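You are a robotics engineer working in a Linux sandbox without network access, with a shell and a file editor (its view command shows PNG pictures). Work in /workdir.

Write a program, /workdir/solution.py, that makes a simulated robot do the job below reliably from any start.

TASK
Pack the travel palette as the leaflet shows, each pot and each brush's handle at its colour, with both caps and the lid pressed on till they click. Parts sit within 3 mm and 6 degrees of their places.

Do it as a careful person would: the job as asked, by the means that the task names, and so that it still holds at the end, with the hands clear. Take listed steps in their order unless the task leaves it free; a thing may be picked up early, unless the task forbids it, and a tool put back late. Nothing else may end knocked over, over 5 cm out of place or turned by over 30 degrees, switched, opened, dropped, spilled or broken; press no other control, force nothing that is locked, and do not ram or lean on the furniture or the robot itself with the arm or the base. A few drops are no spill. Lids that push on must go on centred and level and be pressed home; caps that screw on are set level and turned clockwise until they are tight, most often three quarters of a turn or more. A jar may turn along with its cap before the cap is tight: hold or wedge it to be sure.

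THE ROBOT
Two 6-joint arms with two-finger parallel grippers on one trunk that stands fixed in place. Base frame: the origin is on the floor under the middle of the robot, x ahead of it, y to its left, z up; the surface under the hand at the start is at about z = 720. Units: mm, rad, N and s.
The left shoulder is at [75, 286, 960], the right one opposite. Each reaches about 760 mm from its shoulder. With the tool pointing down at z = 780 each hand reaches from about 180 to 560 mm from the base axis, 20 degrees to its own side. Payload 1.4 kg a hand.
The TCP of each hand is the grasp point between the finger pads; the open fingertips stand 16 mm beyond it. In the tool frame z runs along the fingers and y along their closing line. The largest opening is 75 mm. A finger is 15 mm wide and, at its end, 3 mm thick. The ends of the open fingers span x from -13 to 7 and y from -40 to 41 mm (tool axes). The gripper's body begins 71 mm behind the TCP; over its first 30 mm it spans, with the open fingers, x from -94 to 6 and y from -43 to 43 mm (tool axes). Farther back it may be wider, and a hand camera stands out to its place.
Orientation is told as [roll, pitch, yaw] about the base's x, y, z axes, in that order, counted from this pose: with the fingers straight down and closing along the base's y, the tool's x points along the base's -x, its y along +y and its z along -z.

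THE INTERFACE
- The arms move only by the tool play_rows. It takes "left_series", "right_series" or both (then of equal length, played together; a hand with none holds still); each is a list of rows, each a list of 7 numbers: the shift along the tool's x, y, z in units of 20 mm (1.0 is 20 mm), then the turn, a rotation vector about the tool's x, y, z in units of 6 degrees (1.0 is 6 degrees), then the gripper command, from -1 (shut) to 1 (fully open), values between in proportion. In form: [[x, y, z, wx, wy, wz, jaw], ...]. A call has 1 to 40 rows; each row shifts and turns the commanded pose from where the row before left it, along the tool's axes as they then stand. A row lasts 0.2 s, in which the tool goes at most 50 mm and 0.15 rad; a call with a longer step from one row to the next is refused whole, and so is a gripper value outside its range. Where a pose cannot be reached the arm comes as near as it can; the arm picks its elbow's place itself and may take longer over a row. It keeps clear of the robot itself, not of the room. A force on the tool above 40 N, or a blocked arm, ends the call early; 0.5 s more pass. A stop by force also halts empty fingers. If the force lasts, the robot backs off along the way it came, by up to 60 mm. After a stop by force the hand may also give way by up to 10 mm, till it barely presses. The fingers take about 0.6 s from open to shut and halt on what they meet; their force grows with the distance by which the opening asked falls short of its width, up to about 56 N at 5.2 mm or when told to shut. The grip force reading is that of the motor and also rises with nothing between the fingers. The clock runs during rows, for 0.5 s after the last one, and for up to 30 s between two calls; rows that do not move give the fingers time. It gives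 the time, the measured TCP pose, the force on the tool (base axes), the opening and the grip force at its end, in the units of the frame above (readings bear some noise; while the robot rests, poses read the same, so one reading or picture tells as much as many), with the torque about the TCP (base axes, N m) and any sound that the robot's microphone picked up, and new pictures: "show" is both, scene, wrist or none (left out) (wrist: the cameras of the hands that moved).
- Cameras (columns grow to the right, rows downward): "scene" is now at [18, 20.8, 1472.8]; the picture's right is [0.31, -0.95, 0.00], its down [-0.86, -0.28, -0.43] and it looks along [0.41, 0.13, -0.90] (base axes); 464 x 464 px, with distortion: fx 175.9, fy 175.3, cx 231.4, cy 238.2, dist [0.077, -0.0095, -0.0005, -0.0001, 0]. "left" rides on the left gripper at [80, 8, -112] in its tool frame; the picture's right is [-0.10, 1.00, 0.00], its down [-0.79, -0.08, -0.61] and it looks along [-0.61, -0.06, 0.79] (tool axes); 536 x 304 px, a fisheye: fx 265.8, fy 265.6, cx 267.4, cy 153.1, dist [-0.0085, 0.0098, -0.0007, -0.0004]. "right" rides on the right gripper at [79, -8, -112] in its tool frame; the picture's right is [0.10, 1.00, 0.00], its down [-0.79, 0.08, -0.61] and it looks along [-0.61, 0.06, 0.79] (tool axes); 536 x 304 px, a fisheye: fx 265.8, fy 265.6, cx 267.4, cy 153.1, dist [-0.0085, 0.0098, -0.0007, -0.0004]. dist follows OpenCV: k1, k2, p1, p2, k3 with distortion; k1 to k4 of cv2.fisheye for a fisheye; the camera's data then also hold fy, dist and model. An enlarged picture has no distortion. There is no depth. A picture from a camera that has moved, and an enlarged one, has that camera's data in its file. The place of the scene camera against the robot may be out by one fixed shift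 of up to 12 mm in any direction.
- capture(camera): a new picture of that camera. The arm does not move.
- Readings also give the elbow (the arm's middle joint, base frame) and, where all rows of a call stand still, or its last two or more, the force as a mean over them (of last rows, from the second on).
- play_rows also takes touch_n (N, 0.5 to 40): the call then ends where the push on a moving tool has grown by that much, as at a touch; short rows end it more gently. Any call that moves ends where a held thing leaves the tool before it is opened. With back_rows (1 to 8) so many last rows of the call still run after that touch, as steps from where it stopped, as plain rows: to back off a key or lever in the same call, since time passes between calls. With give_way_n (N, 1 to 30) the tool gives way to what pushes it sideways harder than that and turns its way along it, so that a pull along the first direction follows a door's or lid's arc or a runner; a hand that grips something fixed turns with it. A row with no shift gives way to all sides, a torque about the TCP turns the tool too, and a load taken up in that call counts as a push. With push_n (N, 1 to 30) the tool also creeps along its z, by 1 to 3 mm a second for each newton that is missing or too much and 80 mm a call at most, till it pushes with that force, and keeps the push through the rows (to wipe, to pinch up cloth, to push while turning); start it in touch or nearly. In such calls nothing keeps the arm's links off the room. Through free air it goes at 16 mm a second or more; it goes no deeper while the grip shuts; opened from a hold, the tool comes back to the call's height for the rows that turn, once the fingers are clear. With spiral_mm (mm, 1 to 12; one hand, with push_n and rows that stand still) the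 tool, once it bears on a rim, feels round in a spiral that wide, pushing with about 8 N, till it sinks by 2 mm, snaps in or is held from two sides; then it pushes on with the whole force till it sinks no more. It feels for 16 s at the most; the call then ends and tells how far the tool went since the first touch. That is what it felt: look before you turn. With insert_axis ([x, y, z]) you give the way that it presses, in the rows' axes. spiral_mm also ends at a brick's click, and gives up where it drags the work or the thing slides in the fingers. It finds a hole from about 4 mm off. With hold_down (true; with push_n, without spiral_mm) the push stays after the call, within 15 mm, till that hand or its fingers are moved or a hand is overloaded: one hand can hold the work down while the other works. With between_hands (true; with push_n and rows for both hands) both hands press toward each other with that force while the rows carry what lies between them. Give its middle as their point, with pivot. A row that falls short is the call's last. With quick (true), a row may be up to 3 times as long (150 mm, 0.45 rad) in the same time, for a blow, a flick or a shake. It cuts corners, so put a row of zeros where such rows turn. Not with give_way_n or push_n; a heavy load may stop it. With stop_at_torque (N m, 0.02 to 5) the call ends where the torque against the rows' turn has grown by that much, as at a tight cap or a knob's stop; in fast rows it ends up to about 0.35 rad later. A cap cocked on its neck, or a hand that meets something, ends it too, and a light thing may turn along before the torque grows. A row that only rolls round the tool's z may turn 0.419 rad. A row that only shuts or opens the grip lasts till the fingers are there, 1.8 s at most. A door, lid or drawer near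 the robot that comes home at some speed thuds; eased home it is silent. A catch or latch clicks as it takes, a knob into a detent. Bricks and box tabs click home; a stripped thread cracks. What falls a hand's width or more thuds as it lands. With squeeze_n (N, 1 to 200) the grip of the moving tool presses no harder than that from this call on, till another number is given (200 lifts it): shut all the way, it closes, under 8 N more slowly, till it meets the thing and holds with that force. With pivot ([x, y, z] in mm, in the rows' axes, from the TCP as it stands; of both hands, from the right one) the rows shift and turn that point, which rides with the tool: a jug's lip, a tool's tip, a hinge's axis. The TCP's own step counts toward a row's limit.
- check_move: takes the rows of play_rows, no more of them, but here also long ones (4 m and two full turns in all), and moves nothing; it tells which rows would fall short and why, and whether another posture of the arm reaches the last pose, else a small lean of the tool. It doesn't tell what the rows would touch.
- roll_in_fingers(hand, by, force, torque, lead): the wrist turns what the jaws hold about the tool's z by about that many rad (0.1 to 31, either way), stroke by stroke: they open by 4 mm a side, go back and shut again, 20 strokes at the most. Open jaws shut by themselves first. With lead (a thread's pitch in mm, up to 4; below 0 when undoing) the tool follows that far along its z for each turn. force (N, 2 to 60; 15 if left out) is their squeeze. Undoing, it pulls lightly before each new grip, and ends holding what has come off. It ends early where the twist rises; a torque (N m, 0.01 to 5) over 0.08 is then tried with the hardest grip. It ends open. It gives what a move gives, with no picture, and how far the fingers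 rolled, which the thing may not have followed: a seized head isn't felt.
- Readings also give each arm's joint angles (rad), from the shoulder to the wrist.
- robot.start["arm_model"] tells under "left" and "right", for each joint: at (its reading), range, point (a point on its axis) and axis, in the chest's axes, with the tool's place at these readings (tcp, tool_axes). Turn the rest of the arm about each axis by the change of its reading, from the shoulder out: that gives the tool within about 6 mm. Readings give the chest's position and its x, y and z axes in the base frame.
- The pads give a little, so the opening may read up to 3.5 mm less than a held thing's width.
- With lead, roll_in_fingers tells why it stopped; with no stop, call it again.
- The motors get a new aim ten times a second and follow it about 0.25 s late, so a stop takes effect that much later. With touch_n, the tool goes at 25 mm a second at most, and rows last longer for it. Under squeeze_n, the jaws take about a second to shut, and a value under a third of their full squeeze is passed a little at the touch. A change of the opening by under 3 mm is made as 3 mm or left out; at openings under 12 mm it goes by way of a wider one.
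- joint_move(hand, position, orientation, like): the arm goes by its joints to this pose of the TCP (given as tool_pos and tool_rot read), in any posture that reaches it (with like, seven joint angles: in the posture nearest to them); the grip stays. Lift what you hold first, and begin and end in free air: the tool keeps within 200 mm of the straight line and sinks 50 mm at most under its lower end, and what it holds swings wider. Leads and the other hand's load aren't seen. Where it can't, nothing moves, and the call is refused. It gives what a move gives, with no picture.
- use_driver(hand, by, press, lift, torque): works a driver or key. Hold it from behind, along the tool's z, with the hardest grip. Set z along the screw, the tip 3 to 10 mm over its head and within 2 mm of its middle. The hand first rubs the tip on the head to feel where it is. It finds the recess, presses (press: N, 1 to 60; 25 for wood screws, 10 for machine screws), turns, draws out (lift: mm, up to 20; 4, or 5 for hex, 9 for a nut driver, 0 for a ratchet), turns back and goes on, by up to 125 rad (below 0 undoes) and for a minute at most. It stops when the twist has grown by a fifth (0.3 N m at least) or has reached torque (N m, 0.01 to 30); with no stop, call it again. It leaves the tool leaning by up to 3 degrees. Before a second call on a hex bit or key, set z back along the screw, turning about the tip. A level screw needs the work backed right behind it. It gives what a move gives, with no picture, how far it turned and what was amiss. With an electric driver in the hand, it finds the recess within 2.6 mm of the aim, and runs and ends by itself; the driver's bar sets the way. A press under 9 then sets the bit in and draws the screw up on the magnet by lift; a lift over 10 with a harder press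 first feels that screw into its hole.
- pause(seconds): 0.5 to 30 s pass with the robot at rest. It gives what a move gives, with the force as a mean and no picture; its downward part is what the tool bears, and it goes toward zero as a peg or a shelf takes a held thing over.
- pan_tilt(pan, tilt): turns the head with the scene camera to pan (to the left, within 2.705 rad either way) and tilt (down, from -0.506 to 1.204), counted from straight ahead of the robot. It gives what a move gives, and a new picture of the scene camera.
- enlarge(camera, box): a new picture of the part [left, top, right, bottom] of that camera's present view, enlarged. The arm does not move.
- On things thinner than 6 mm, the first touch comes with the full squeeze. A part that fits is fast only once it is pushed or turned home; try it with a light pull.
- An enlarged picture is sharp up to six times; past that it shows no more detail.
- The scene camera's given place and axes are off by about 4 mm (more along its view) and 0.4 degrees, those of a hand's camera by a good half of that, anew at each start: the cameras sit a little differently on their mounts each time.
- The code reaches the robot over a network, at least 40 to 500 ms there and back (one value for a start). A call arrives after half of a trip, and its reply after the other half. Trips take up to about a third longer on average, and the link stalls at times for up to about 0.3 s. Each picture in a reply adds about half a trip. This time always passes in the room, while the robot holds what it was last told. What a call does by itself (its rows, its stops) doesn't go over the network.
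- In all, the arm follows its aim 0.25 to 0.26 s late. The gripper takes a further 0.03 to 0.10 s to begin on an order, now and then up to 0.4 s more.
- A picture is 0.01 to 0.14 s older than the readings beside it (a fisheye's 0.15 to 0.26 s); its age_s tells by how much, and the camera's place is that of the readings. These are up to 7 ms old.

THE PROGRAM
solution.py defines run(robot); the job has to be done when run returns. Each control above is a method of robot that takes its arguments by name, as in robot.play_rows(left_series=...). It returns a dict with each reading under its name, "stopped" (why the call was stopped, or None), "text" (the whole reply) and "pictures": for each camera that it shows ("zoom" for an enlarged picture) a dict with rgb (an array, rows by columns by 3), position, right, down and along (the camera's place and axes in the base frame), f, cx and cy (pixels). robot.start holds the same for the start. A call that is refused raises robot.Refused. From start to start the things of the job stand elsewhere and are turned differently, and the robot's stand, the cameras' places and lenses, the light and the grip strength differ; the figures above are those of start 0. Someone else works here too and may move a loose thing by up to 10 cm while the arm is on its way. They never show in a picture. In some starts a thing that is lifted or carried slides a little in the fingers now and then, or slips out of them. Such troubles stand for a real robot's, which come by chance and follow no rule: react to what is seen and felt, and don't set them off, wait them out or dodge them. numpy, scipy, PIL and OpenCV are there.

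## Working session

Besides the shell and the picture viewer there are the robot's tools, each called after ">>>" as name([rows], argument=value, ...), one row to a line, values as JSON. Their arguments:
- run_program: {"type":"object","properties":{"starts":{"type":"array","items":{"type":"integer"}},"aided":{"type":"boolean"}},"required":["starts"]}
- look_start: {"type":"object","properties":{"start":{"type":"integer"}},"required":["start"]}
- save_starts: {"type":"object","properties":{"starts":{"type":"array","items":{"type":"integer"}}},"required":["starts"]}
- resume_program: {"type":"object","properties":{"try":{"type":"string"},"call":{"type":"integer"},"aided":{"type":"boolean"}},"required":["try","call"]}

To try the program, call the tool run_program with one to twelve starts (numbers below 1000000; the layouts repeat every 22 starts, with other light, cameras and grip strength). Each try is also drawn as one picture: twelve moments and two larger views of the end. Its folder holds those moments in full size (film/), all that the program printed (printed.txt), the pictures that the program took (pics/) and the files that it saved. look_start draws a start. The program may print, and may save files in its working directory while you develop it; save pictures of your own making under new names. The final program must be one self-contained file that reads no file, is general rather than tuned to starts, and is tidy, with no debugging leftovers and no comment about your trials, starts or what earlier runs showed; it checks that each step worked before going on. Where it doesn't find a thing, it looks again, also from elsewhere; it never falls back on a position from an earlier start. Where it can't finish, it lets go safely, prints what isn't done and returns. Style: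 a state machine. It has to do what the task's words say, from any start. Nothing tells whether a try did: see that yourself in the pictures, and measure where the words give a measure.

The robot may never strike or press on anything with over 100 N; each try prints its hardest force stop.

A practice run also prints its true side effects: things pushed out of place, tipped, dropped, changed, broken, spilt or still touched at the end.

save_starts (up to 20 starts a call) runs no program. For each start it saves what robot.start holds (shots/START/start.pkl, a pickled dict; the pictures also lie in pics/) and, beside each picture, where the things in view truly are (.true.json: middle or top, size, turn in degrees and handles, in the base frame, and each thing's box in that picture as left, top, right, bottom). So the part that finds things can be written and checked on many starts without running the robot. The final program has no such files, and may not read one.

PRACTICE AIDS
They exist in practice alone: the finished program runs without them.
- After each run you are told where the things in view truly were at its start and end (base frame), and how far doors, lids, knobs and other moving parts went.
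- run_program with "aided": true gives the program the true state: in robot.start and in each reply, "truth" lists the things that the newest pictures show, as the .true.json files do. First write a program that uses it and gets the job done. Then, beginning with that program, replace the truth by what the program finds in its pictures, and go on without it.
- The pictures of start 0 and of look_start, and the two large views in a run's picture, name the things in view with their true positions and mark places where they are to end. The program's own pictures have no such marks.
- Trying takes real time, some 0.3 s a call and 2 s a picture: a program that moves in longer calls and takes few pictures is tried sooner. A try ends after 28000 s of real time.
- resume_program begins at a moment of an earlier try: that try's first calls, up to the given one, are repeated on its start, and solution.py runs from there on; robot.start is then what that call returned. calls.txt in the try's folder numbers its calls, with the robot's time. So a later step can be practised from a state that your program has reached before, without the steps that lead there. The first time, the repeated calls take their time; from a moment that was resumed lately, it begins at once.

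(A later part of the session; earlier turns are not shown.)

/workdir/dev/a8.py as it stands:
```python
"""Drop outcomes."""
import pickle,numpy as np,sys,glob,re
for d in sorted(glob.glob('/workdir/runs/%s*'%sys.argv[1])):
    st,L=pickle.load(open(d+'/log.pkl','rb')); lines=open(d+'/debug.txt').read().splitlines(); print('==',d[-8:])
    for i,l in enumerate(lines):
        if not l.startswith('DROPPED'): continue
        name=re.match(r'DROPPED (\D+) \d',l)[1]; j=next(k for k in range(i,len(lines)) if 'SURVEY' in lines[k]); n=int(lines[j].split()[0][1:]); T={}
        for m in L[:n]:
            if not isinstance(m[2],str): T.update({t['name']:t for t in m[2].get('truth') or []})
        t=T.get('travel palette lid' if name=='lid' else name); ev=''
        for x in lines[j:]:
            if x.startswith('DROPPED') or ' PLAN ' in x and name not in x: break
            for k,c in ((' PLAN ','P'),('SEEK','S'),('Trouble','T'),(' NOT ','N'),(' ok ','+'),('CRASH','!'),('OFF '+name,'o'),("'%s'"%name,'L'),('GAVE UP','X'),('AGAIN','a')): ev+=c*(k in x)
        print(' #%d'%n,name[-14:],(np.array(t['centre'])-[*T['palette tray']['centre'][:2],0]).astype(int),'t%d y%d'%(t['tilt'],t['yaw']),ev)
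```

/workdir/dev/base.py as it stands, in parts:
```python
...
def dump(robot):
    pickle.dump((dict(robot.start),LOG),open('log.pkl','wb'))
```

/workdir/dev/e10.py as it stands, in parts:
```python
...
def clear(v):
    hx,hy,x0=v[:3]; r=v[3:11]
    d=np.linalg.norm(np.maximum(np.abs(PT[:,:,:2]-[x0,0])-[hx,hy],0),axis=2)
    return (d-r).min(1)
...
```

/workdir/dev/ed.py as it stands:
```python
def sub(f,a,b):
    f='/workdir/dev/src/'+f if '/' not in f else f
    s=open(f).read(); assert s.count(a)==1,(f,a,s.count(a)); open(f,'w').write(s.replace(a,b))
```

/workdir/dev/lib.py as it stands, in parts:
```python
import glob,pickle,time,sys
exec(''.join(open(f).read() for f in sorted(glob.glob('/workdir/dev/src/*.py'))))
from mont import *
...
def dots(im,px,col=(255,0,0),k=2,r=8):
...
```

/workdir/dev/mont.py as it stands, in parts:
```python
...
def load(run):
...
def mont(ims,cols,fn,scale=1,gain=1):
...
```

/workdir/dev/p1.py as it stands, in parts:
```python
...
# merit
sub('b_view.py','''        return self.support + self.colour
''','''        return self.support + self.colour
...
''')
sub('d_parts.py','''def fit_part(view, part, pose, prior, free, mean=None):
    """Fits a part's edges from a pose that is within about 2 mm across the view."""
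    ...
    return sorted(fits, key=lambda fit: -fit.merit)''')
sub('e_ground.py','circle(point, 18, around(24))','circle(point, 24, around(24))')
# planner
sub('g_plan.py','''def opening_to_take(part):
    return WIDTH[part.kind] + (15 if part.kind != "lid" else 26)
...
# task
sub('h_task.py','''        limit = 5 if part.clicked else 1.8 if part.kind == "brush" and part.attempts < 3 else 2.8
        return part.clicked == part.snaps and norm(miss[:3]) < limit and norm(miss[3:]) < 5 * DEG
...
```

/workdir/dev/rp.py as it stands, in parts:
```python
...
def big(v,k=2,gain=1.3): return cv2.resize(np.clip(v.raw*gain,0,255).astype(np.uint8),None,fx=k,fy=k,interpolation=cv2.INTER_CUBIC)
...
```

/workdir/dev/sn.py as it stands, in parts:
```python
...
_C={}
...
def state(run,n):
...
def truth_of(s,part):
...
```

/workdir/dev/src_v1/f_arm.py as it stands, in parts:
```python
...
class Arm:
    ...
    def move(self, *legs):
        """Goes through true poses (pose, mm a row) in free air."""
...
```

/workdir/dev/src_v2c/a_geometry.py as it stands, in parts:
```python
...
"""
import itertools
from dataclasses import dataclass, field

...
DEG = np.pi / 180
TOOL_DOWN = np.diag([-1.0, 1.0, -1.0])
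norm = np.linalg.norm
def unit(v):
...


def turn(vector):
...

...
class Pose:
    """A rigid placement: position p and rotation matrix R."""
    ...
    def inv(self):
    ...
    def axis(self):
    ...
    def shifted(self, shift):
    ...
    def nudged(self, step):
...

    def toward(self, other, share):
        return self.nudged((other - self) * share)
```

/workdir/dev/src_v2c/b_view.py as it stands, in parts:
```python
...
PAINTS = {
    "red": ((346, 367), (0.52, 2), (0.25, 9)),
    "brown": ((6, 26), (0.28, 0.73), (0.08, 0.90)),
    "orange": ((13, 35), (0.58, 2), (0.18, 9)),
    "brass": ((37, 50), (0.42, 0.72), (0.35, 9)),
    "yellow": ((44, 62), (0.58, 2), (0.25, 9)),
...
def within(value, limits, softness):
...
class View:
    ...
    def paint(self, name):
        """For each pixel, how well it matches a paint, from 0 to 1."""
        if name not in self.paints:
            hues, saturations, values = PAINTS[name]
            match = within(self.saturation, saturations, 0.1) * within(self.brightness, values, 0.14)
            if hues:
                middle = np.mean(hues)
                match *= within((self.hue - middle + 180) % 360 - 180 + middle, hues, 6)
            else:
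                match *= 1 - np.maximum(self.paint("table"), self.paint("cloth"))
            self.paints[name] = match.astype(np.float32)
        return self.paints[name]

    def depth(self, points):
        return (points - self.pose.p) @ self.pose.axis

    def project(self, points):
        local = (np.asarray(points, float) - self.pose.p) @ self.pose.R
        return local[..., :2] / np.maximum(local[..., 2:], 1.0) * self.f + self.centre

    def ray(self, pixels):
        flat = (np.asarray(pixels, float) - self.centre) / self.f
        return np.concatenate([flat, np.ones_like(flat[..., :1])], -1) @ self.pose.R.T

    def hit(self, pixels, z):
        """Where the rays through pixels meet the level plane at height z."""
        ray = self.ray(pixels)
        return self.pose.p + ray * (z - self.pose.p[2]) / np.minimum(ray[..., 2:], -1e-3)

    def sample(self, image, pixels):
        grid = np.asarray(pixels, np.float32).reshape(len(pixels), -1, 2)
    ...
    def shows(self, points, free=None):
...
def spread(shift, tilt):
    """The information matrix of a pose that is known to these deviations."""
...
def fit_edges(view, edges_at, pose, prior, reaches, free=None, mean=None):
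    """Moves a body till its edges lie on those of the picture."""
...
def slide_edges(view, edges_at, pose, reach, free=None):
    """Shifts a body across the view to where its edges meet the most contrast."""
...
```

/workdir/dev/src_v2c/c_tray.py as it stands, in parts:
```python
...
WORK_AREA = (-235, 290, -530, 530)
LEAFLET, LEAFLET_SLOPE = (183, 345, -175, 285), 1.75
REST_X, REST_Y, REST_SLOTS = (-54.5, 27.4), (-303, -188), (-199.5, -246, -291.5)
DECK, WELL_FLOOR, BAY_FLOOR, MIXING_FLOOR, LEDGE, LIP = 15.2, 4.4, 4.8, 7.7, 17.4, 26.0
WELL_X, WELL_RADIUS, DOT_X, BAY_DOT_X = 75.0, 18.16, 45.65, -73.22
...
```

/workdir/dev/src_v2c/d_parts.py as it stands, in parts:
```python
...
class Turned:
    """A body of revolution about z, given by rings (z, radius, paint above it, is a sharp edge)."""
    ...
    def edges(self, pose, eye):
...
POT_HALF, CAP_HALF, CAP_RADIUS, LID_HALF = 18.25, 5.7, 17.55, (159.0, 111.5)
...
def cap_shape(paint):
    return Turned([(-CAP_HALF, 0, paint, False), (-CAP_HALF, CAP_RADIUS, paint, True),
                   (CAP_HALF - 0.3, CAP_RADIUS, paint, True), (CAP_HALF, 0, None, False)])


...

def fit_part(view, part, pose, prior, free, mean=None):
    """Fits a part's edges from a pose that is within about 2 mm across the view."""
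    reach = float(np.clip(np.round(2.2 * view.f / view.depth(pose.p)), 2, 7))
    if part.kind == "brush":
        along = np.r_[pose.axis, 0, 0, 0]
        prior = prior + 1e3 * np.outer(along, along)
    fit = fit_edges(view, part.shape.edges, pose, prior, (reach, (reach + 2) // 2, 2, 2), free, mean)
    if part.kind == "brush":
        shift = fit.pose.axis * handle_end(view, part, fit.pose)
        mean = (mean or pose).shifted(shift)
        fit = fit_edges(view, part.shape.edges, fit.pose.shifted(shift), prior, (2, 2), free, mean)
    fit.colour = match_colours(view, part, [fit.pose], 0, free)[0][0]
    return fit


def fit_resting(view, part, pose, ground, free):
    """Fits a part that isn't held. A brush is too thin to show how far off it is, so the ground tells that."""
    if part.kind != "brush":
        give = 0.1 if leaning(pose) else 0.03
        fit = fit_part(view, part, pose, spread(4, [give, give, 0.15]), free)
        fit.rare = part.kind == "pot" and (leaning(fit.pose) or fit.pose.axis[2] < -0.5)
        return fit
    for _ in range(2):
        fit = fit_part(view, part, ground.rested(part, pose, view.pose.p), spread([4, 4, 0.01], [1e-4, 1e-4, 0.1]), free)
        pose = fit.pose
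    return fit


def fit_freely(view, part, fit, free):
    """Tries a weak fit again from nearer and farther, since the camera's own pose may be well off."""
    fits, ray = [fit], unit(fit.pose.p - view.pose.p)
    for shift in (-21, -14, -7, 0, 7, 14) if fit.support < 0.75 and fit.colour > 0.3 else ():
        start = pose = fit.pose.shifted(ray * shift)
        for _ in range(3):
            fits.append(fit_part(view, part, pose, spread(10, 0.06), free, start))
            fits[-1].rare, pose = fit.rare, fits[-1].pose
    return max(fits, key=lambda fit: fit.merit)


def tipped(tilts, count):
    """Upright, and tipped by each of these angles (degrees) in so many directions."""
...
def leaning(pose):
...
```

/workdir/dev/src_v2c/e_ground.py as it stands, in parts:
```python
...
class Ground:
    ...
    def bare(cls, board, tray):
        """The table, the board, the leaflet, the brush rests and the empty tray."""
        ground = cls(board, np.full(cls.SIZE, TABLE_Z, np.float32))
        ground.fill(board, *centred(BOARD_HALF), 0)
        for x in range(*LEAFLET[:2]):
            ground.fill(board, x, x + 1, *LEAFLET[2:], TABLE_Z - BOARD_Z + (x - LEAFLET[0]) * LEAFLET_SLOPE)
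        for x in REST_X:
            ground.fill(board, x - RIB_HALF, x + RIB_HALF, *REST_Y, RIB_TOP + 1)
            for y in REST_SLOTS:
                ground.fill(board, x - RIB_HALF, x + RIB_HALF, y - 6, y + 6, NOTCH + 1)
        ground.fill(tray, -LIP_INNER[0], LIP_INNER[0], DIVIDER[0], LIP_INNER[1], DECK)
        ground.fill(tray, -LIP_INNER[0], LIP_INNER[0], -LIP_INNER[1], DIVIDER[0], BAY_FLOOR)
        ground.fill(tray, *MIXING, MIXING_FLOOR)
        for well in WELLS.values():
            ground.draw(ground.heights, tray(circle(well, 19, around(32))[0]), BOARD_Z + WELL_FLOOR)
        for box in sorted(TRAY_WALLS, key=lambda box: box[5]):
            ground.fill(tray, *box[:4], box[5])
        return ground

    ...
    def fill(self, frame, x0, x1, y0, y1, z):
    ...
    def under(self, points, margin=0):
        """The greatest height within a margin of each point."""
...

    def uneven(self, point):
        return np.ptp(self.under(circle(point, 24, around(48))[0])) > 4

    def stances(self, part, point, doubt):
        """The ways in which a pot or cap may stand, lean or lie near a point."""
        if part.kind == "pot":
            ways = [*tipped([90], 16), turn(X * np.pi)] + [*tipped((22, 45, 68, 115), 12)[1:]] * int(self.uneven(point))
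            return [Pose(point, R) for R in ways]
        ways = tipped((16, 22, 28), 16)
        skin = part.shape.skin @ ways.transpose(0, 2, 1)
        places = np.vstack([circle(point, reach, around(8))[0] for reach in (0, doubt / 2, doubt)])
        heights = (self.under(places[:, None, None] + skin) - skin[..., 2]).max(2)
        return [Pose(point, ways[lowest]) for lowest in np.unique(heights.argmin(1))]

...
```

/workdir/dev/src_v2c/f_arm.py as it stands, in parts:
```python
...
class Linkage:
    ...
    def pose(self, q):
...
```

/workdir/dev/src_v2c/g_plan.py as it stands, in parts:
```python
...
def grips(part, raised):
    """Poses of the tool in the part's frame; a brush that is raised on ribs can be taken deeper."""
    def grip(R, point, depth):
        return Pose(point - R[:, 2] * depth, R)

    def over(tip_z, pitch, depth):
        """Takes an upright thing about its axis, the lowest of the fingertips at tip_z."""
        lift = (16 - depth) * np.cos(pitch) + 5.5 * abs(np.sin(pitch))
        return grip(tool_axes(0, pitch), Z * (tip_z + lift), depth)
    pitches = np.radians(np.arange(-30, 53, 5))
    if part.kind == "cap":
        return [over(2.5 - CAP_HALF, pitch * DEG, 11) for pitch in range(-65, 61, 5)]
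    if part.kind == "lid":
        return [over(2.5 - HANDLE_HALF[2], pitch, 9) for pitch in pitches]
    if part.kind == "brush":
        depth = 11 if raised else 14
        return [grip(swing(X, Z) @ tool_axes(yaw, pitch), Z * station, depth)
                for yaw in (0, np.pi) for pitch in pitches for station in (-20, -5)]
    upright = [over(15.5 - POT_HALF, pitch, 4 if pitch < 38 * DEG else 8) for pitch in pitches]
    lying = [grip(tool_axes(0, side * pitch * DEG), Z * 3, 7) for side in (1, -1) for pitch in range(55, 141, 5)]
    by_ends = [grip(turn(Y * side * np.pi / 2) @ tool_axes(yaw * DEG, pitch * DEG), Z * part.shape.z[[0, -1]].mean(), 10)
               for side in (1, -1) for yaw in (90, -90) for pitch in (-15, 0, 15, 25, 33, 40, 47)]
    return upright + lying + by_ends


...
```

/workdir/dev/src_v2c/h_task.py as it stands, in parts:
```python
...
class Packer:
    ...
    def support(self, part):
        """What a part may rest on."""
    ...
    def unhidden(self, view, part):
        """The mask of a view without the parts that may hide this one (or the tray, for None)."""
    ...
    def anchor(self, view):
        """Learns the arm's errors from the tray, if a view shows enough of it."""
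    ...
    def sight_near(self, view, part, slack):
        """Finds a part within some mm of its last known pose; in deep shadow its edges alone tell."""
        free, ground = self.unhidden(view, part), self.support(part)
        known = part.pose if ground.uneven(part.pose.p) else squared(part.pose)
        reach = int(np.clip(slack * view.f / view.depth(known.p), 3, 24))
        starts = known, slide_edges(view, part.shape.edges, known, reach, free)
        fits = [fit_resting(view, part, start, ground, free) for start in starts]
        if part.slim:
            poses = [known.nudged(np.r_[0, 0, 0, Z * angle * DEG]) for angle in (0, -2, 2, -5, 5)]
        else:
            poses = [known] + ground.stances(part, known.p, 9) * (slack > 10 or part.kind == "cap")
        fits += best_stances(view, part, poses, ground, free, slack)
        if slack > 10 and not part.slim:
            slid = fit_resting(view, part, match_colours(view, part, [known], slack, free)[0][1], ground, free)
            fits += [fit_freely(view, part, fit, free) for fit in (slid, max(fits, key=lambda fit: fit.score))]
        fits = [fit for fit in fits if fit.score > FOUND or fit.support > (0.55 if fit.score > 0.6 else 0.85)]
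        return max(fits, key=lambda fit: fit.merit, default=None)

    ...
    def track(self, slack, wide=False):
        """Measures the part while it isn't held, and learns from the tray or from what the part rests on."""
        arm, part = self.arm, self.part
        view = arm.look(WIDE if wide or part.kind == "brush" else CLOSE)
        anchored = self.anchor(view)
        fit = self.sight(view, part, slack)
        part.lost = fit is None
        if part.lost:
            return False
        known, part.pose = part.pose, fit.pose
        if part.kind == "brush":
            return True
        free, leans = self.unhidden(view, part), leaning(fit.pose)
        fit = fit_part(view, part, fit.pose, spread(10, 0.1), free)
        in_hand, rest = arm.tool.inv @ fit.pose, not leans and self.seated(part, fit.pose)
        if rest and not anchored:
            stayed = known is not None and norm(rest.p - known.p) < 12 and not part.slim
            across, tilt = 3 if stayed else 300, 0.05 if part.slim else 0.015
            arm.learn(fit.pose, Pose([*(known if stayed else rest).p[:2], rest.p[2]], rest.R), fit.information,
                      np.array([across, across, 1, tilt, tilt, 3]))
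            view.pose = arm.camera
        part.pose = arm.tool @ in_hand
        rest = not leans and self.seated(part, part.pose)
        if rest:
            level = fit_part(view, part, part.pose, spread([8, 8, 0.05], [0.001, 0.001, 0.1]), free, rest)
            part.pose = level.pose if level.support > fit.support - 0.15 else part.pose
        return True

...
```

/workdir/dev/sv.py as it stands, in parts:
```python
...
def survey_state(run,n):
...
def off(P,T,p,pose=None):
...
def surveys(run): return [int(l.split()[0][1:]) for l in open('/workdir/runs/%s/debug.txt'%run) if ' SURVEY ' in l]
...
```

View /workdir/pics/m.png

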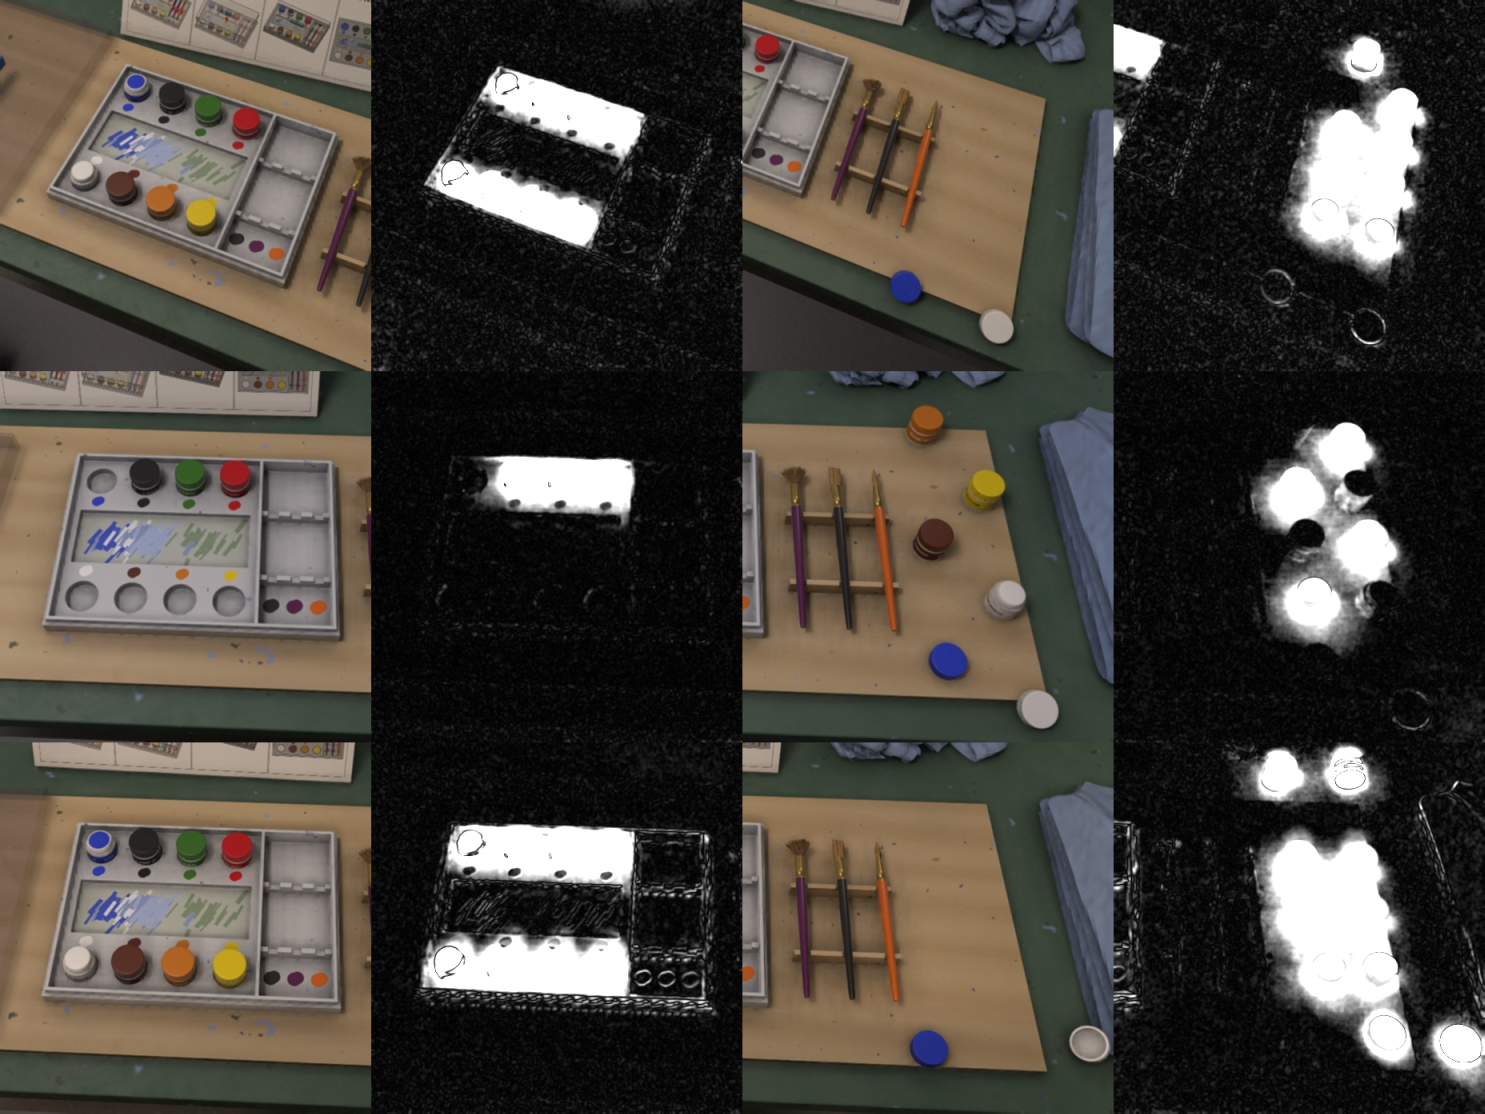

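```bash
cd /workdir/dev; python a8.py 019; python a8.py 018 | head -50; grep -n -B12 -A14 "^Trouble" ../runs/022_start459/debug.txt | cut -c1-150
```

```text
== 9_start0
 #36 admium red pot [ 200 -325  737] t89 y-2 !
== _start12
 #39 admium red pot [ 105 -335  747] t0 y110 P+
 #93 sap green pot [  23 -381  747] t0 y-86 P+
 #155 lamp black pot [ 197 -403  737] t89 y-38 PPPTP+
 #277 obalt blue pot [ 76 121 755] t46 y-23 L!
== _start17
 #38 admium red pot [-137 -273  747] t0 y-78 PP+
 #100 sap green pot [ -36 -367  746] t89 y-125 PPP+
 #196 lamp black pot [ 154 -410  746] t89 y-81 PPP+
 #302 obalt blue pot [  -5 -267  745] t0 y-96 P+
 #356 mon yellow pot [  72 -356  747] t0 y-83 P+
 #409 raw sienna pot [ 212 -431  737] t89 y-76 PPP+
 #503 rnt sienna pot [-14  69 753] t89 y156 PPP+
 #608 nium white pot [ -68 -408  745] t0 y-91 PTP+
 #679 white pot cap [-170 -378  733] t26 y106 PP+
 #763 blue pot cap [-131 -347  735] t0 y-88 
 #865 ort flat brush [  -8 -244  749] t90 y90 XPNP
 #915  blender brush [   2 -104  750] t94 y75 X
== 9_start3
 #38 admium red pot [ 129 -284  746] t89 y150 PPPP+
 #149 sap green pot [   1 -412  747] t0 y-90 PP+
 #230 lamp black pot [ 105 -340  747] t0 y-95 PP+
 #310 obalt blue pot [ -64 -346  745] t0 y-90 PP+
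 #387 mon yellow pot [  65 -411  747] t0 y-90 P+
 #436 raw sienna pot [-55 -12 762] t0 y-66 L!
== 9_start8
 #41 admium red pot [  60 -342  747] t0 y-91 P+
 #101 sap green pot [   2 -409  747] t0 y-90 PP+
 #175 lamp black pot [ -12 -267  758] t44 y-81 oPToPToPToPTL!
== 9_start9
 #39 admium red pot [ 78 -40 756] t62 y-76 LS!
== _start10
== _start13
== _start20
== 8_start4
== 8_start6
== 8_start7
48-  #162 inspect 1 held [-1.1  0.1 -0.4 -0.  -0.5  0.3] to go [ -0.7   0.8 -41.6   0.3  -0.1   0.7] misfit 1.3
49-  #169 lower from [0.2 1.8] to [-0.5  0.3 -0.2  0.3 -0. ] gap 7.0 F 2.9
50-  #174 track A1 s0.82 c0.56 [ 0.4 -0.3  0.1] z746.4 tilt90
51-#174 355s PLAN lamp black pot right 119/-39>59/41 [331.7   2.8 749.2]
52-  #176 track A0 s0.84 c0.62 [-0.9  0.7  0. ] z746.4 tilt90
53-  #179 track A0 s0.87 c0.57 [-0.4 -0.8  0. ] z746.4 tilt90
54-  #182 lower from [0. 0.] to [-1.  -0.3 -0.4  0.   0.1] gap -1.9 F -2.0
55-  #183 grasp open 33.9 [ 2.4  0.  -1.5 -0.3  0.1 -0.3]
56-  #185 inspect 1 held [ 3.6  0.1 -0.9 -0.5  0.   0. ] to go [  5.5   6.9 -41.   -0.1  -0.2  -0.3] misfit 8.9
57-  #187 inspect 1 held [ 3.6  0.1 -0.9 -0.7  0.   0.2] to go [  0.9   3.2 -42.5  -0.1  -0.2   0.4] misfit 3.5
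58-  #194 lower from [-0.6 -0.2] to [-6.7 -7.7 -2.   1.6 -0.2] gap 8.0 F 2.5
59-  #199 track A1 NONE
60:Trouble in verify: the lamp black pot isn't where it was put
61-#207 SURVEY tray [471.5 232.4 729. ] lost [] packed 2
62-#207 429s PLAN lamp black pot left 24/9>0/9 final
63-  #209 track A1 s0.85 c0.57 [-0.6 -0.1  0. ] z747.3 tilt0
64-  #212 track A0 s0.94 c0.54 [0.1 0.4 0. ] z747.3 tilt0
65-  #215 lower from [0. 0.] to [ 0.2  0.2  0.   0.2 -0. ] gap 0.2 F 0.5
66-  #216 grasp open 34.1 [-0.6 -0.  -2.4 -0.   0.1 -0. ]
67-  #218 inspect 1 held [-1.2 -0.  -2.7 -0.1  0.1 -0. ] to go [  0.2   0.7 -43.4  -0.2  -0.2  -0.1] misfit 0.8
68-  #223 inspect 1 held [-1.2 -0.1 -2.7 -0.2  0.1  0. ] to go [ -0.4  -0.8 -15.7  -0.3  -0.1   0.1] misfit 1.0
69-  #233 lower from [-0.4 -0.8] to [-1.5 -0.5 -0.3  0.3  0. ] gap 0.8 F 3.8
70-  #238 track A1 s0.58 c0.73 [ 0.9  0.4 -0. ] z751.6 tilt0
71-  #238 VERIFY lamp black pot ok [ 0.9  0.4 -0.   0.   0.  -0. ]
72-#238 503s PLAN cobalt blue pot left -48/19>-36/19 final
73-  #240 track A0 s0.87 c0.68 [-0.1 -0.3  0. ] z747.3 tilt0
74-  #243 track A0 s0.90 c0.72 [0.5 0.7 0. ] z747.3 tilt0
```

```bash
cd /workdir/dev; cat > s3.py <<'E'
from sn import *
ims=[]
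for run,n in [('020_start225',461),('020_start225',549),('020_start225',552),('020_start225',514)]:
    P,arm,v,s=state(run,n); part=P.part; t=truth_of(s,part); print(t['centre'],t['tilt'],part.pose.p,part.pose.axis)
    c=v.project(part.pose.p).astype(int); 
    im=big(v,2,1.3)
    ims+=[im[max(2*(c[1]-95),0):2*(c[1]+95),max(2*(c[0]-95),0):2*(c[0]+95)]]
mont(ims,4,'m.png',scale=1)
E
OMP_NUM_THREADS=1 python s3.py; (OMP_NUM_THREADS=1 python t16.py 019_start{12,17,3,8,9} 020_start{223,224,225} 021_start{221,233} 022_start{454,455,459} > o1.txt 2>&1 &) ; OMP_NUM_THREADS=1 timeout 560 python sv.py 019_start{0,12,17,3,8,9} 020_start{223,224,225} 021_start233 > o2.txt; cat o2.txt
```

```text
[278.0, -407.0, 735.0] 143 [ 278.02 -420.81  725.7 ] [-0.  0.  1.]
[273.0, -77.0, 735.0] 180 [273.4  -79.82 734.7 ] [-0. -0.  1.]
[273.0, -77.0, 735.0] 180 [272.97 -78.52 734.7 ] [-0.  0.  1.]
[278.0, -406.0, 735.0] 145 [ 281.83 -414.68  725.7 ] [-0.  0.  1.]
start17 774 5s whitecap 148,-135,14 t18/0
start17 784 5s whitecap 149,-137,13 t18/0
start17 795 5s whitecap 148,-138,17 t29/0
start17 804 5s whitecap 148,-137,14 t18/0
start17 865 3s UNPACK whitecap | LOST whitecap
start17 915 3s UNPACK whitecap | LOST whitecap | UNPACK blackbrush | LOST blackbrush
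_start8 175 13s blackpot 6,1,-7 t42/44
_start8 186 15s blackpot 6,-0,-7 t44/44
_start8 197 15s blackpot 6,0,-7 t43/44
_start8 208 13s blackpot 6,-0,-7 t44/44
```

View /workdir/pics/m.png

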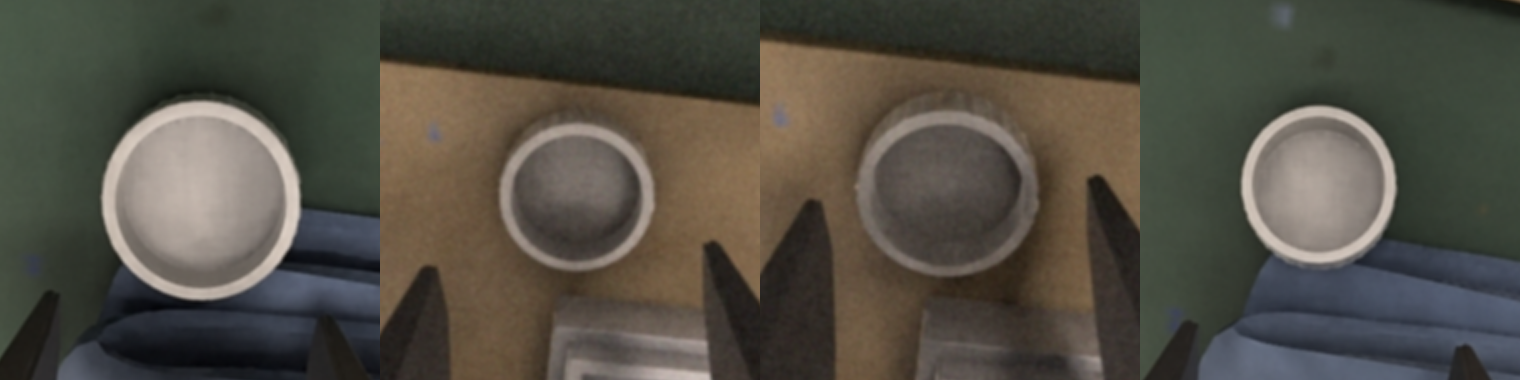

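```bash
cd /workdir/dev; cat o1.txt | cut -c1-400; python - <<'E'
import pickle
st,L=pickle.load(open('/workdir/runs/022_start440/log.pkl','rb'))
for t in st['truth']:
    if 'shirt' in t['name']: print(t)
E
cat ed.py
```

```text
019_start12 25 14s 183V blap:-3,-7,0 t90/89 | 190G blap:-4,-4,0 t90/89 | 211V blap:0,-2,10 t178/0 | 213A blap:0,-2,11 t176/0 | 216G blap:0,-2,11 t176/0 NONE
019_start17 93 42s 127V grep:12,3,2 t1/0 | 336A yelp:6,-1,0 t0/0 | 339G yelp:6,-1,0 t0/0 | 358A yelp:6,1,0 t0/0 | 361G yelp:5,-0,0 t0/0 | 456V orap:-0,5,6 t1/0 | 659A whic:-2,5,-2 t5/21 | 681A whic:-1,2,1 t16/26 | 684G whic:-1,1,1 t13/26
019_start3 42 16s 
019_start8 19 11s 177A blap:6,10,-11 t0/44 NONE
019_start9 2 1s 
020_start223 71 34s 
020_start224 75 37s 245V blup:-4,-5,2 t0/0 | 377V orap:-19,-11,0 t0/0 NONE | 564A whic:-4,-4,-5 t21/23 | 566A whic:-5,-4,-4 t21/23 | 569G whic:-6,-5,-6 t21/23 | 591V whic:-5,-4,-0 t0/0
020_start225 66 29s 456V whic:2,-4,-9 t0/143 | 458A whic:1,-4,1 t14/143 | 461G whic:2,-11,-9 t0/143 | 477A whic:8,-3,-17 t4/144 | 480G whic:6,-4,-9 t0/144 | 496A whic:-1,-0,5 t14/144 | 499G whic:4,-7,-11 t11/144 | 514A whic:-2,2,-0 t7/145 | 517G whic:-3,0,-2 t3/145 | 544V whic:-0,1,-0 t0/180 | 546S whic:0,0,-0 t0/180 | 549A whic:-0,2,-0 t0/180 | 552G whic:-1,1,-0 t0/180 | 738V whic:-1,2,-0 t0/180 
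021_start221 54 10s 
021_start233 58 21s 536A azul:-2,5,0 t2/0
022_start454 48 20s 316V orap:-3,-5,2 t0/0 | 398V whip:-1,-0,3 t0/0 NONE | 417A whip:-29,6,23 t90/0 NONE | 437A whip:105,-33,12 t90/0 NONE
022_start455 40 18s 343V whip:-1,1,3 t0/0 NONE
022_start459 75 39s 199V blap:-14,-20,2 t8/0 NONE | 343V orap:-4,-8,3 t0/0 | 533G bluc:-2,-4,3 t21/24
{'name': 'folded blue t-shirt', 'centre': [484.0, -464.0, 749.0], 'size': [286.0, 372.0, 20.0], 'yaw': -89.0, 'tilt': 0, 'foot_top_z': [740.0, 759.0]}
{'name': 'folded blue t-shirt', 'centre': [501.0, -459.0, 729.0], 'size': [286.0, 372.0, 20.0], 'yaw': -91.0, 'tilt': 0, 'foot_top_z': [716.0, 742.0]}
def sub(f,a,b):
    f='/workdir/dev/src/'+f if '/' not in f else f
    s=open(f).read(); assert s.count(a)==1,(f,a,s.count(a)); open(f,'w').write(s.replace(a,b))
```

```bash
cd /workdir/dev; python - <<'E'
from ed import sub
sub('a_geometry.py','import itertools\n','import copy\nimport itertools\n')
sub('a_geometry.py','''
    def toward(self, other, share):
        return self.nudged((other - self) * share)
''','')
sub('a_geometry.py','TOOL_DOWN = np.diag([-1.0, 1.0, -1.0])','TOOL_DOWN, FLIP = np.diag([-1.0, 1.0, -1.0]), np.diag([1.0, -1.0, -1.0])')
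sub('b_view.py','''    def hit(self, pixels, z):
        """Where the rays through pixels meet the level plane at height z."""
        ray = self.ray(pixels)
        return self.pose.p + ray * (z - self.pose.p[2]) / np.minimum(ray[..., 2:], -1e-3)

''','')
sub('b_view.py','''    def ray(self, pixels):
        flat = (np.asarray(pixels, float) - self.centre) / self.f
        return np.concatenate([flat, np.ones_like(flat[..., :1])], -1) @ self.pose.R.T

''','')
sub('b_view.py','''        return self.paints[name]

''','''        return self.paints[name]

    def news(self, earlier):
        """A copy in which only that has paint which differs from an earlier picture by more than a shadow."""
        shade = (np.sum(self.tones * earlier.tones, 2) / np.sum(earlier.tones ** 2, 2)).clip(0.72, 1)
        change = norm(cv2.GaussianBlur(self.tones - shade[..., None] * earlier.tones, (0, 0), 1.5), axis=2)
        view = copy.copy(self)
        view.paints = {name: self.paint(name) * within(change, (9, np.inf), 6) for name in PAINTS}
        return view

''')
sub('c_tray.py','''LEAFLET, LEAFLET_SLOPE = (183, 345, -175, 285), 1.75
''','''LEAFLET, LEAFLET_SLOPE = (183, 345, -175, 285), 1.75
SHIRTS = (-105, 180, -830, -480, 25)
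''')
sub('e_ground.py','''the leaflet, the brush rests and the empty tray."""''','''the shirts, the leaflet, the brush rests and the empty tray."""''')
sub('e_ground.py','''        for x in range(*LEAFLET[:2]):''','''        ground.fill(board, *SHIRTS)
        for x in range(*LEAFLET[:2]):''')
sub('e_ground.py','''    def uneven(self, point):''','''    def screened(self, shape, rest):
        """A function that gives those edges of a resting body which the ground doesn't hide."""
        rest = rest.shifted(Z * max(self.under(rest.p) - rest(shape.hull)[:, 2].min(), 0))

        def edges_at(pose, eye):
            points, tangents = shape.edges(pose, eye)
            rays = rest(pose.inv(points))[:, None] + np.outer(np.arange(4, 26, 3), unit(eye - pose.p))
            seen = (rays[..., 2] > self.under(rays) - 1.5).all(1)
            return points[seen], tangents[seen]
        return edges_at

    def uneven(self, point):''')
sub('e_ground.py','''turn(X * np.pi)]''','''FLIP]''')
sub('e_ground.py','''        return [Pose(point, ways[lowest]) for lowest in np.unique(heights.argmin(1))]''',
'''        return [Pose(point, R) for R in (*ways[np.unique(heights.argmin(1))], *tipped([90], 24)[1:13])]''')
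sub('d_parts.py','''    return Turned([(-CAP_HALF, 0, paint, False), (-CAP_HALF, CAP_RADIUS, paint, True),''',
'''    return Turned([(-CAP_HALF, 0, paint, False), (-CAP_HALF, 14.9, paint, True), (-CAP_HALF, CAP_RADIUS, paint, True),''')
sub('d_parts.py','''def fit_part(view, part, pose, prior, free, mean=None):''','''def fit_part(view, part, pose, prior, free, mean=None, ground=None):''')
sub('d_parts.py','''    if part.kind == "brush":
        along = np.r_[pose.axis, 0, 0, 0]''','''    edges = ground.screened(part.shape, pose) if ground else part.shape.edges
    if part.kind == "brush":
        along = np.r_[pose.axis, 0, 0, 0]''')
sub('d_parts.py','fit = fit_edges(view, part.shape.edges, pose, prior,','fit = fit_edges(view, edges, pose, prior,')
sub('d_parts.py','fit = fit_edges(view, part.shape.edges, fit.pose.shifted','fit = fit_edges(view, edges, fit.pose.shifted')
sub('d_parts.py','''        fit = fit_part(view, part, pose, spread(4, [give, give, 0.15]), free)
        fit.rare = part.kind == "pot" and (leaning(fit.pose) or fit.pose.axis[2] < -0.5)
        return fit
''','''        starts = [pose] + [pose @ Pose(R=FLIP)] * (part.kind == "cap")
        fits = [fit_part(view, part, start, spread(4, [give, give, 0.15]), free, ground=ground) for start in starts]
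        for fit in fits:
            fit.rare = fit.pose.axis[2] < -0.5 or leaning(fit.pose) if part.kind == "pot" else abs(fit.pose.axis[2]) < 0.5
        return max(fits, key=lambda fit: fit.merit)
''')
sub('d_parts.py','def fit_freely(view, part, fit, free):','def fit_freely(view, part, fit, ground, free):')
sub('d_parts.py','spread(10, 0.06), free, start))','spread(10, 0.06), free, start, ground))')
sub('h_task.py','fit_freely(view, part, fit, free) for','fit_freely(view, part, fit, ground, free) for')
sub('h_task.py','''        free, leans = self.unhidden(view, part), leaning(fit.pose)
        fit = fit_part(view, part, fit.pose, spread(10, 0.1), free)''','''        free, ground, leans = self.unhidden(view, part), self.support(part), leaning(fit.pose)
        fit = fit_part(view, part, fit.pose, spread(10, 0.1), free, ground=ground)''')
sub('h_task.py','''[0.001, 0.001, 0.1]), free, rest)''','''[0.001, 0.001, 0.1]), free, rest, ground)''')
sub('h_task.py','slide_edges(view, part.shape.edges, known, reach, free)','slide_edges(view, ground.screened(part.shape, known), known, reach, free)')
sub('g_plan.py','''        return [over(2.5 - CAP_HALF, pitch * DEG, 11) for pitch in range(-65, 61, 5)]
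''','''        from_above = [over(2.5 - CAP_HALF, pitch * DEG, 11) for pitch in range(-65, 61, 5)]
        return from_above + [Pose(R=FLIP) @ grip for grip in from_above if part.pose.axis[2] < 0.5]
''')
E
grep -n "\.ray(\|\.hit(" src/*.py
cat > t17.py <<'E'
"""track() on all calls; stores results for comparison.  args: out RUN..."""
from sv import *
R={}
for a in sys.argv[2:]:
    run=a.split(':')[0]; st,L,S=load(run); out=[]; N=0; t0=time.time()
    for n in [int(x) for x in a.split(':')[1:]] or S:
        s=S[n]; w=s['where']
        if 'track' not in w: continue
        P,arm,v,s=state(run,n); T=dict(s['truth']); T.setdefault('palette tray',dict(centre=[*(np.round((P.board.p[:2]-[15,30])/50)*50+[15,30]),742],yaw=-90))
        k=[x for x in w if x in('approach','grasp','verify','seek')][0]; b=off(P,T,P.part); N+=1
        if norm(b[:3])>120: continue
        F={}; sg=P.sight; P.sight=lambda *a: F.setdefault('f',sg(*a))
        home=k=='verify' and P.move.final
        ok=P.track(6 if k=='grasp' else 8 if home else 22); e=off(P,T,P.part); f=F['f']
        R[run,n]=(P.part.name,home,ok,e,f and (f.support,f.colour,f.matched))
        if not ok or norm(e[:3])>7 or abs(e[3]-e[4])>8 or ':' in a or f.support<.62: out.append('%d%s %s:%.0f,%.0f,%.0f t%.0f/%.0f%s'%(n,k[0].upper(),P.part.paint[:3]+P.part.kind[0],*e,' s%.2f c%.2f'%(f.support,f.colour) if ok else ' NONE'))
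    print(run,N,'%.0fs'%(time.time()-t0),' | '.join(out),flush=True); _C=__import__('sn')._C; _C.clear()
pickle.dump(R,open(sys.argv[1],'wb'))
E
export OMP_NUM_THREADS=1; python t17.py r1.pkl 019_start{12,17,3,8,9} 020_start{223,224} > o1.txt 2>&1 & python t17.py r2.pkl 020_start225 021_start{221,233} 022_start{454,455,459} > o2.txt 2>&1; wait; cat o1.txt o2.txt
```

```text
019_start12 25 13s 183V blap:-3,-7,0 t90/89 s0.73 c0.70 | 211V blap:0,-2,10 t178/0 s0.71 c0.53 | 213A blap:0,-2,11 t176/0 s0.76 c0.27 | 216G blap:0,-2,11 t176/0 NONE
019_start17 93 46s 127V grep:12,3,2 t1/0 s0.82 c0.46 | 456V orap:-0,5,6 t1/0 s0.76 c0.52 | 659A whic:-2,5,-2 t5/21 s1.00 c0.84 | 681A whic:-1,2,1 t16/26 s1.00 c0.89 | 684G whic:-1,1,1 t13/26 s1.00 c0.91
019_start3 42 18s 
019_start8 19 11s 177A blap:6,10,-11 t0/44 NONE
019_start9 2 1s 
020_start223 71 35s 
020_start224 75 38s 377V orap:-19,-11,0 t0/0 NONE | 564A whic:-4,-4,-5 t21/23 s0.99 c0.87 | 566A whic:-5,-4,-4 t21/23 s0.97 c0.86 | 569G whic:-6,-5,-6 t21/23 s0.90 c0.82
020_start225 66 33s 456V whic:2,-3,-9 t180/143 s0.61 c0.92 | 458A whic:1,-4,-0 t164/143 s0.59 c0.94 | 461G whic:-1,-9,-9 t180/143 s0.43 c0.78 | 477A whic:8,-3,-16 t175/144 s0.66 c0.78 | 480G whic:5,-4,-9 t180/144 s0.55 c0.81 | 496A whic:3,-4,-9 t180/144 s0.71 c0.88 | 499G whic:4,-7,-12 t169/144 s0.59 c0.85 | 514A whic:-3,2,-1 t172/145 s0.89 c0.80 | 517G whic:-3,-0,-3 t173/145 s0.58 c0.94
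021_start221 54 11s 
021_start233 58 29s 384A bluc:2,-0,-0 t177/0 s0.72 c0.80
022_start454 48 27s 398V whip:-1,-0,3 t0/0 NONE | 417A whip:-29,6,23 t90/0 NONE | 437A whip:105,-33,12 t90/0 NONE
022_start455 40 17s 
022_start459 75 42s 199V blap:-14,-20,2 t8/0 NONE | 343V orap:-4,-8,3 t0/0 s0.90 c0.58 | 435V brop:0,0,1 t0/0 s0.62 c0.57 | 551V bluc:1,-4,-0 t180/0 s0.71 c0.82 | 664G orab:-2,-1,-0 t90/90 s0.61 c0.66
```

```bash
cd /workdir/dev; python - <<'E'
from ed import sub
sub('d_parts.py','''            fit.rare = fit.pose.axis[2] < -0.5 or leaning(fit.pose) if part.kind == "pot" else abs(fit.pose.axis[2]) < 0.5
''','''            fit.rare = fit.pose.axis[2] < 0.5 if part.kind == "cap" else fit.pose.axis[2] < -0.5 or leaning(fit.pose)
''')
E
cat > t18.py <<'E'
"""support of pot models at empty and full wells"""
from sv import *
import collections
D=collections.defaultdict(list)
for run in sys.argv[1:]:
    st,L,S=load(run)
    for n,s in S.items():
        if 'verify' not in s['where'] or not s['move'][3] or s['part']>7: continue
        P,arm,v,s=state(run,n); P.anchor(v)
        for p in P.parts[:8]:
            g=P.tray@p.goal
            if not v.shows(g.p[None])[0] or v.depth(g.p)>260: continue
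            old,p.pose=p.pose,g; f=fit_resting(v,p,g,P.support(p),P.unhidden(v,p)); p.pose=old
            if f.matched>15: D[p.paint=='white','this' if p is P.part else 'full' if p.packed else 'empty'].append((f.support,f.colour,f.matched))
    for n in (surveys(run)[0],surveys(run)[-1]):
        P,V,T=survey_state(run,n)
        for p in P.parts[:8]:
            g=P.tray@p.goal; old,p.pose=p.pose,g; f=fit_resting(V[0],p,g,P.support(p),P.unhidden(V[0],p)); p.pose=old
            D[p.paint=='white','H'+('full' if n>20 else 'empty')].append((f.support,f.colour,f.matched))
    __import__('sn')._C.clear()
for k in sorted(D):
    a=np.array(D[k]); print(k,len(a),'s',np.percentile(a[:,0],[0,5,50,95,100]),'c',np.percentile(a[:,1],[0,5,50,95,100]),'m',np.percentile(a[:,2],[0,50,100]))
E
export OMP_NUM_THREADS=1; python t18.py 022_start{440,441,443,444,446,449,450,451,453,454,455,459} > o1.txt & python t18.py 021_start{222,225,227,228,233,234,236,237,238,240,241} > o2.txt; wait; cat o1.txt o2.txt
```

```text
(False, 'Hempty') 84 s [0.27 0.32 0.4  0.48 0.54] c [-0.92 -0.91 -0.85 -0.19 -0.15] m [37. 53. 89.]
(False, 'Hfull') 84 s [0.35 0.43 0.75 0.88 0.91] c [-0.19 -0.15  0.44  0.68  0.71] m [ 14.  98. 123.]
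(False, 'empty') 75 s [0.14 0.16 0.26 0.38 0.43] c [-0.9  -0.86 -0.72 -0.12 -0.03] m [16. 26. 63.]
(False, 'full') 156 s [0.61 0.71 0.84 0.96 1.  ] c [0.08 0.29 0.51 0.68 0.8 ] m [ 30.  84. 120.]
(False, 'this') 84 s [0.62 0.67 0.8  0.9  0.98] c [0.17 0.4  0.57 0.74 0.76] m [ 74.  96. 141.]
(True, 'Hempty') 12 s [0.26 0.27 0.38 0.47 0.48] c [0.53 0.54 0.57 0.59 0.59] m [27. 37. 46.]
(True, 'Hfull') 12 s [0.39 0.46 0.58 0.94 0.94] c [-0.44 -0.42 -0.2   0.52  0.61] m [ 7.  11.5 91. ]
(True, 'empty') 12 s [0.19 0.2  0.31 0.44 0.45] c [0.41 0.42 0.57 0.64 0.66] m [17.  22.5 40. ]
(True, 'this') 12 s [0.63 0.64 0.78 0.93 0.93] c [-0.31 -0.    0.54  0.59  0.6 ] m [58. 69. 85.]
(False, 'Hempty') 77 s [0.3  0.32 0.4  0.51 0.52] c [-0.91 -0.9  -0.87 -0.17 -0.15] m [39. 53. 87.]
(False, 'Hfull') 77 s [0.33 0.45 0.75 0.87 0.92] c [-0.26 -0.14  0.44  0.69  0.72] m [ 13.  98. 119.]
(False, 'empty') 69 s [0.16 0.19 0.29 0.41 0.47] c [-0.95 -0.87 -0.69 -0.12  0.01] m [16. 30. 70.]
(False, 'full') 138 s [0.68 0.72 0.85 0.97 0.99] c [0.18 0.31 0.53 0.68 0.78] m [ 47.  87. 123.]
(False, 'this') 77 s [0.61 0.7  0.82 0.89 0.93] c [0.13 0.42 0.59 0.76 0.82] m [ 48.  98. 143.]
(True, 'Hempty') 11 s [0.27 0.28 0.36 0.52 0.55] c [0.55 0.56 0.58 0.59 0.59] m [29. 36. 54.]
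(True, 'Hfull') 11 s [0.32 0.36 0.58 0.82 1.  ] c [-0.4  -0.31 -0.14 -0.02  0.02] m [ 6. 11. 17.]
(True, 'empty') 13 s [0.19 0.24 0.3  0.36 0.38] c [0.34 0.42 0.61 0.65 0.66] m [16. 22. 31.]
(True, 'this') 11 s [0.68 0.73 0.8  0.9  0.92] c [0.39 0.39 0.56 0.61 0.62] m [63. 74. 89.]
```

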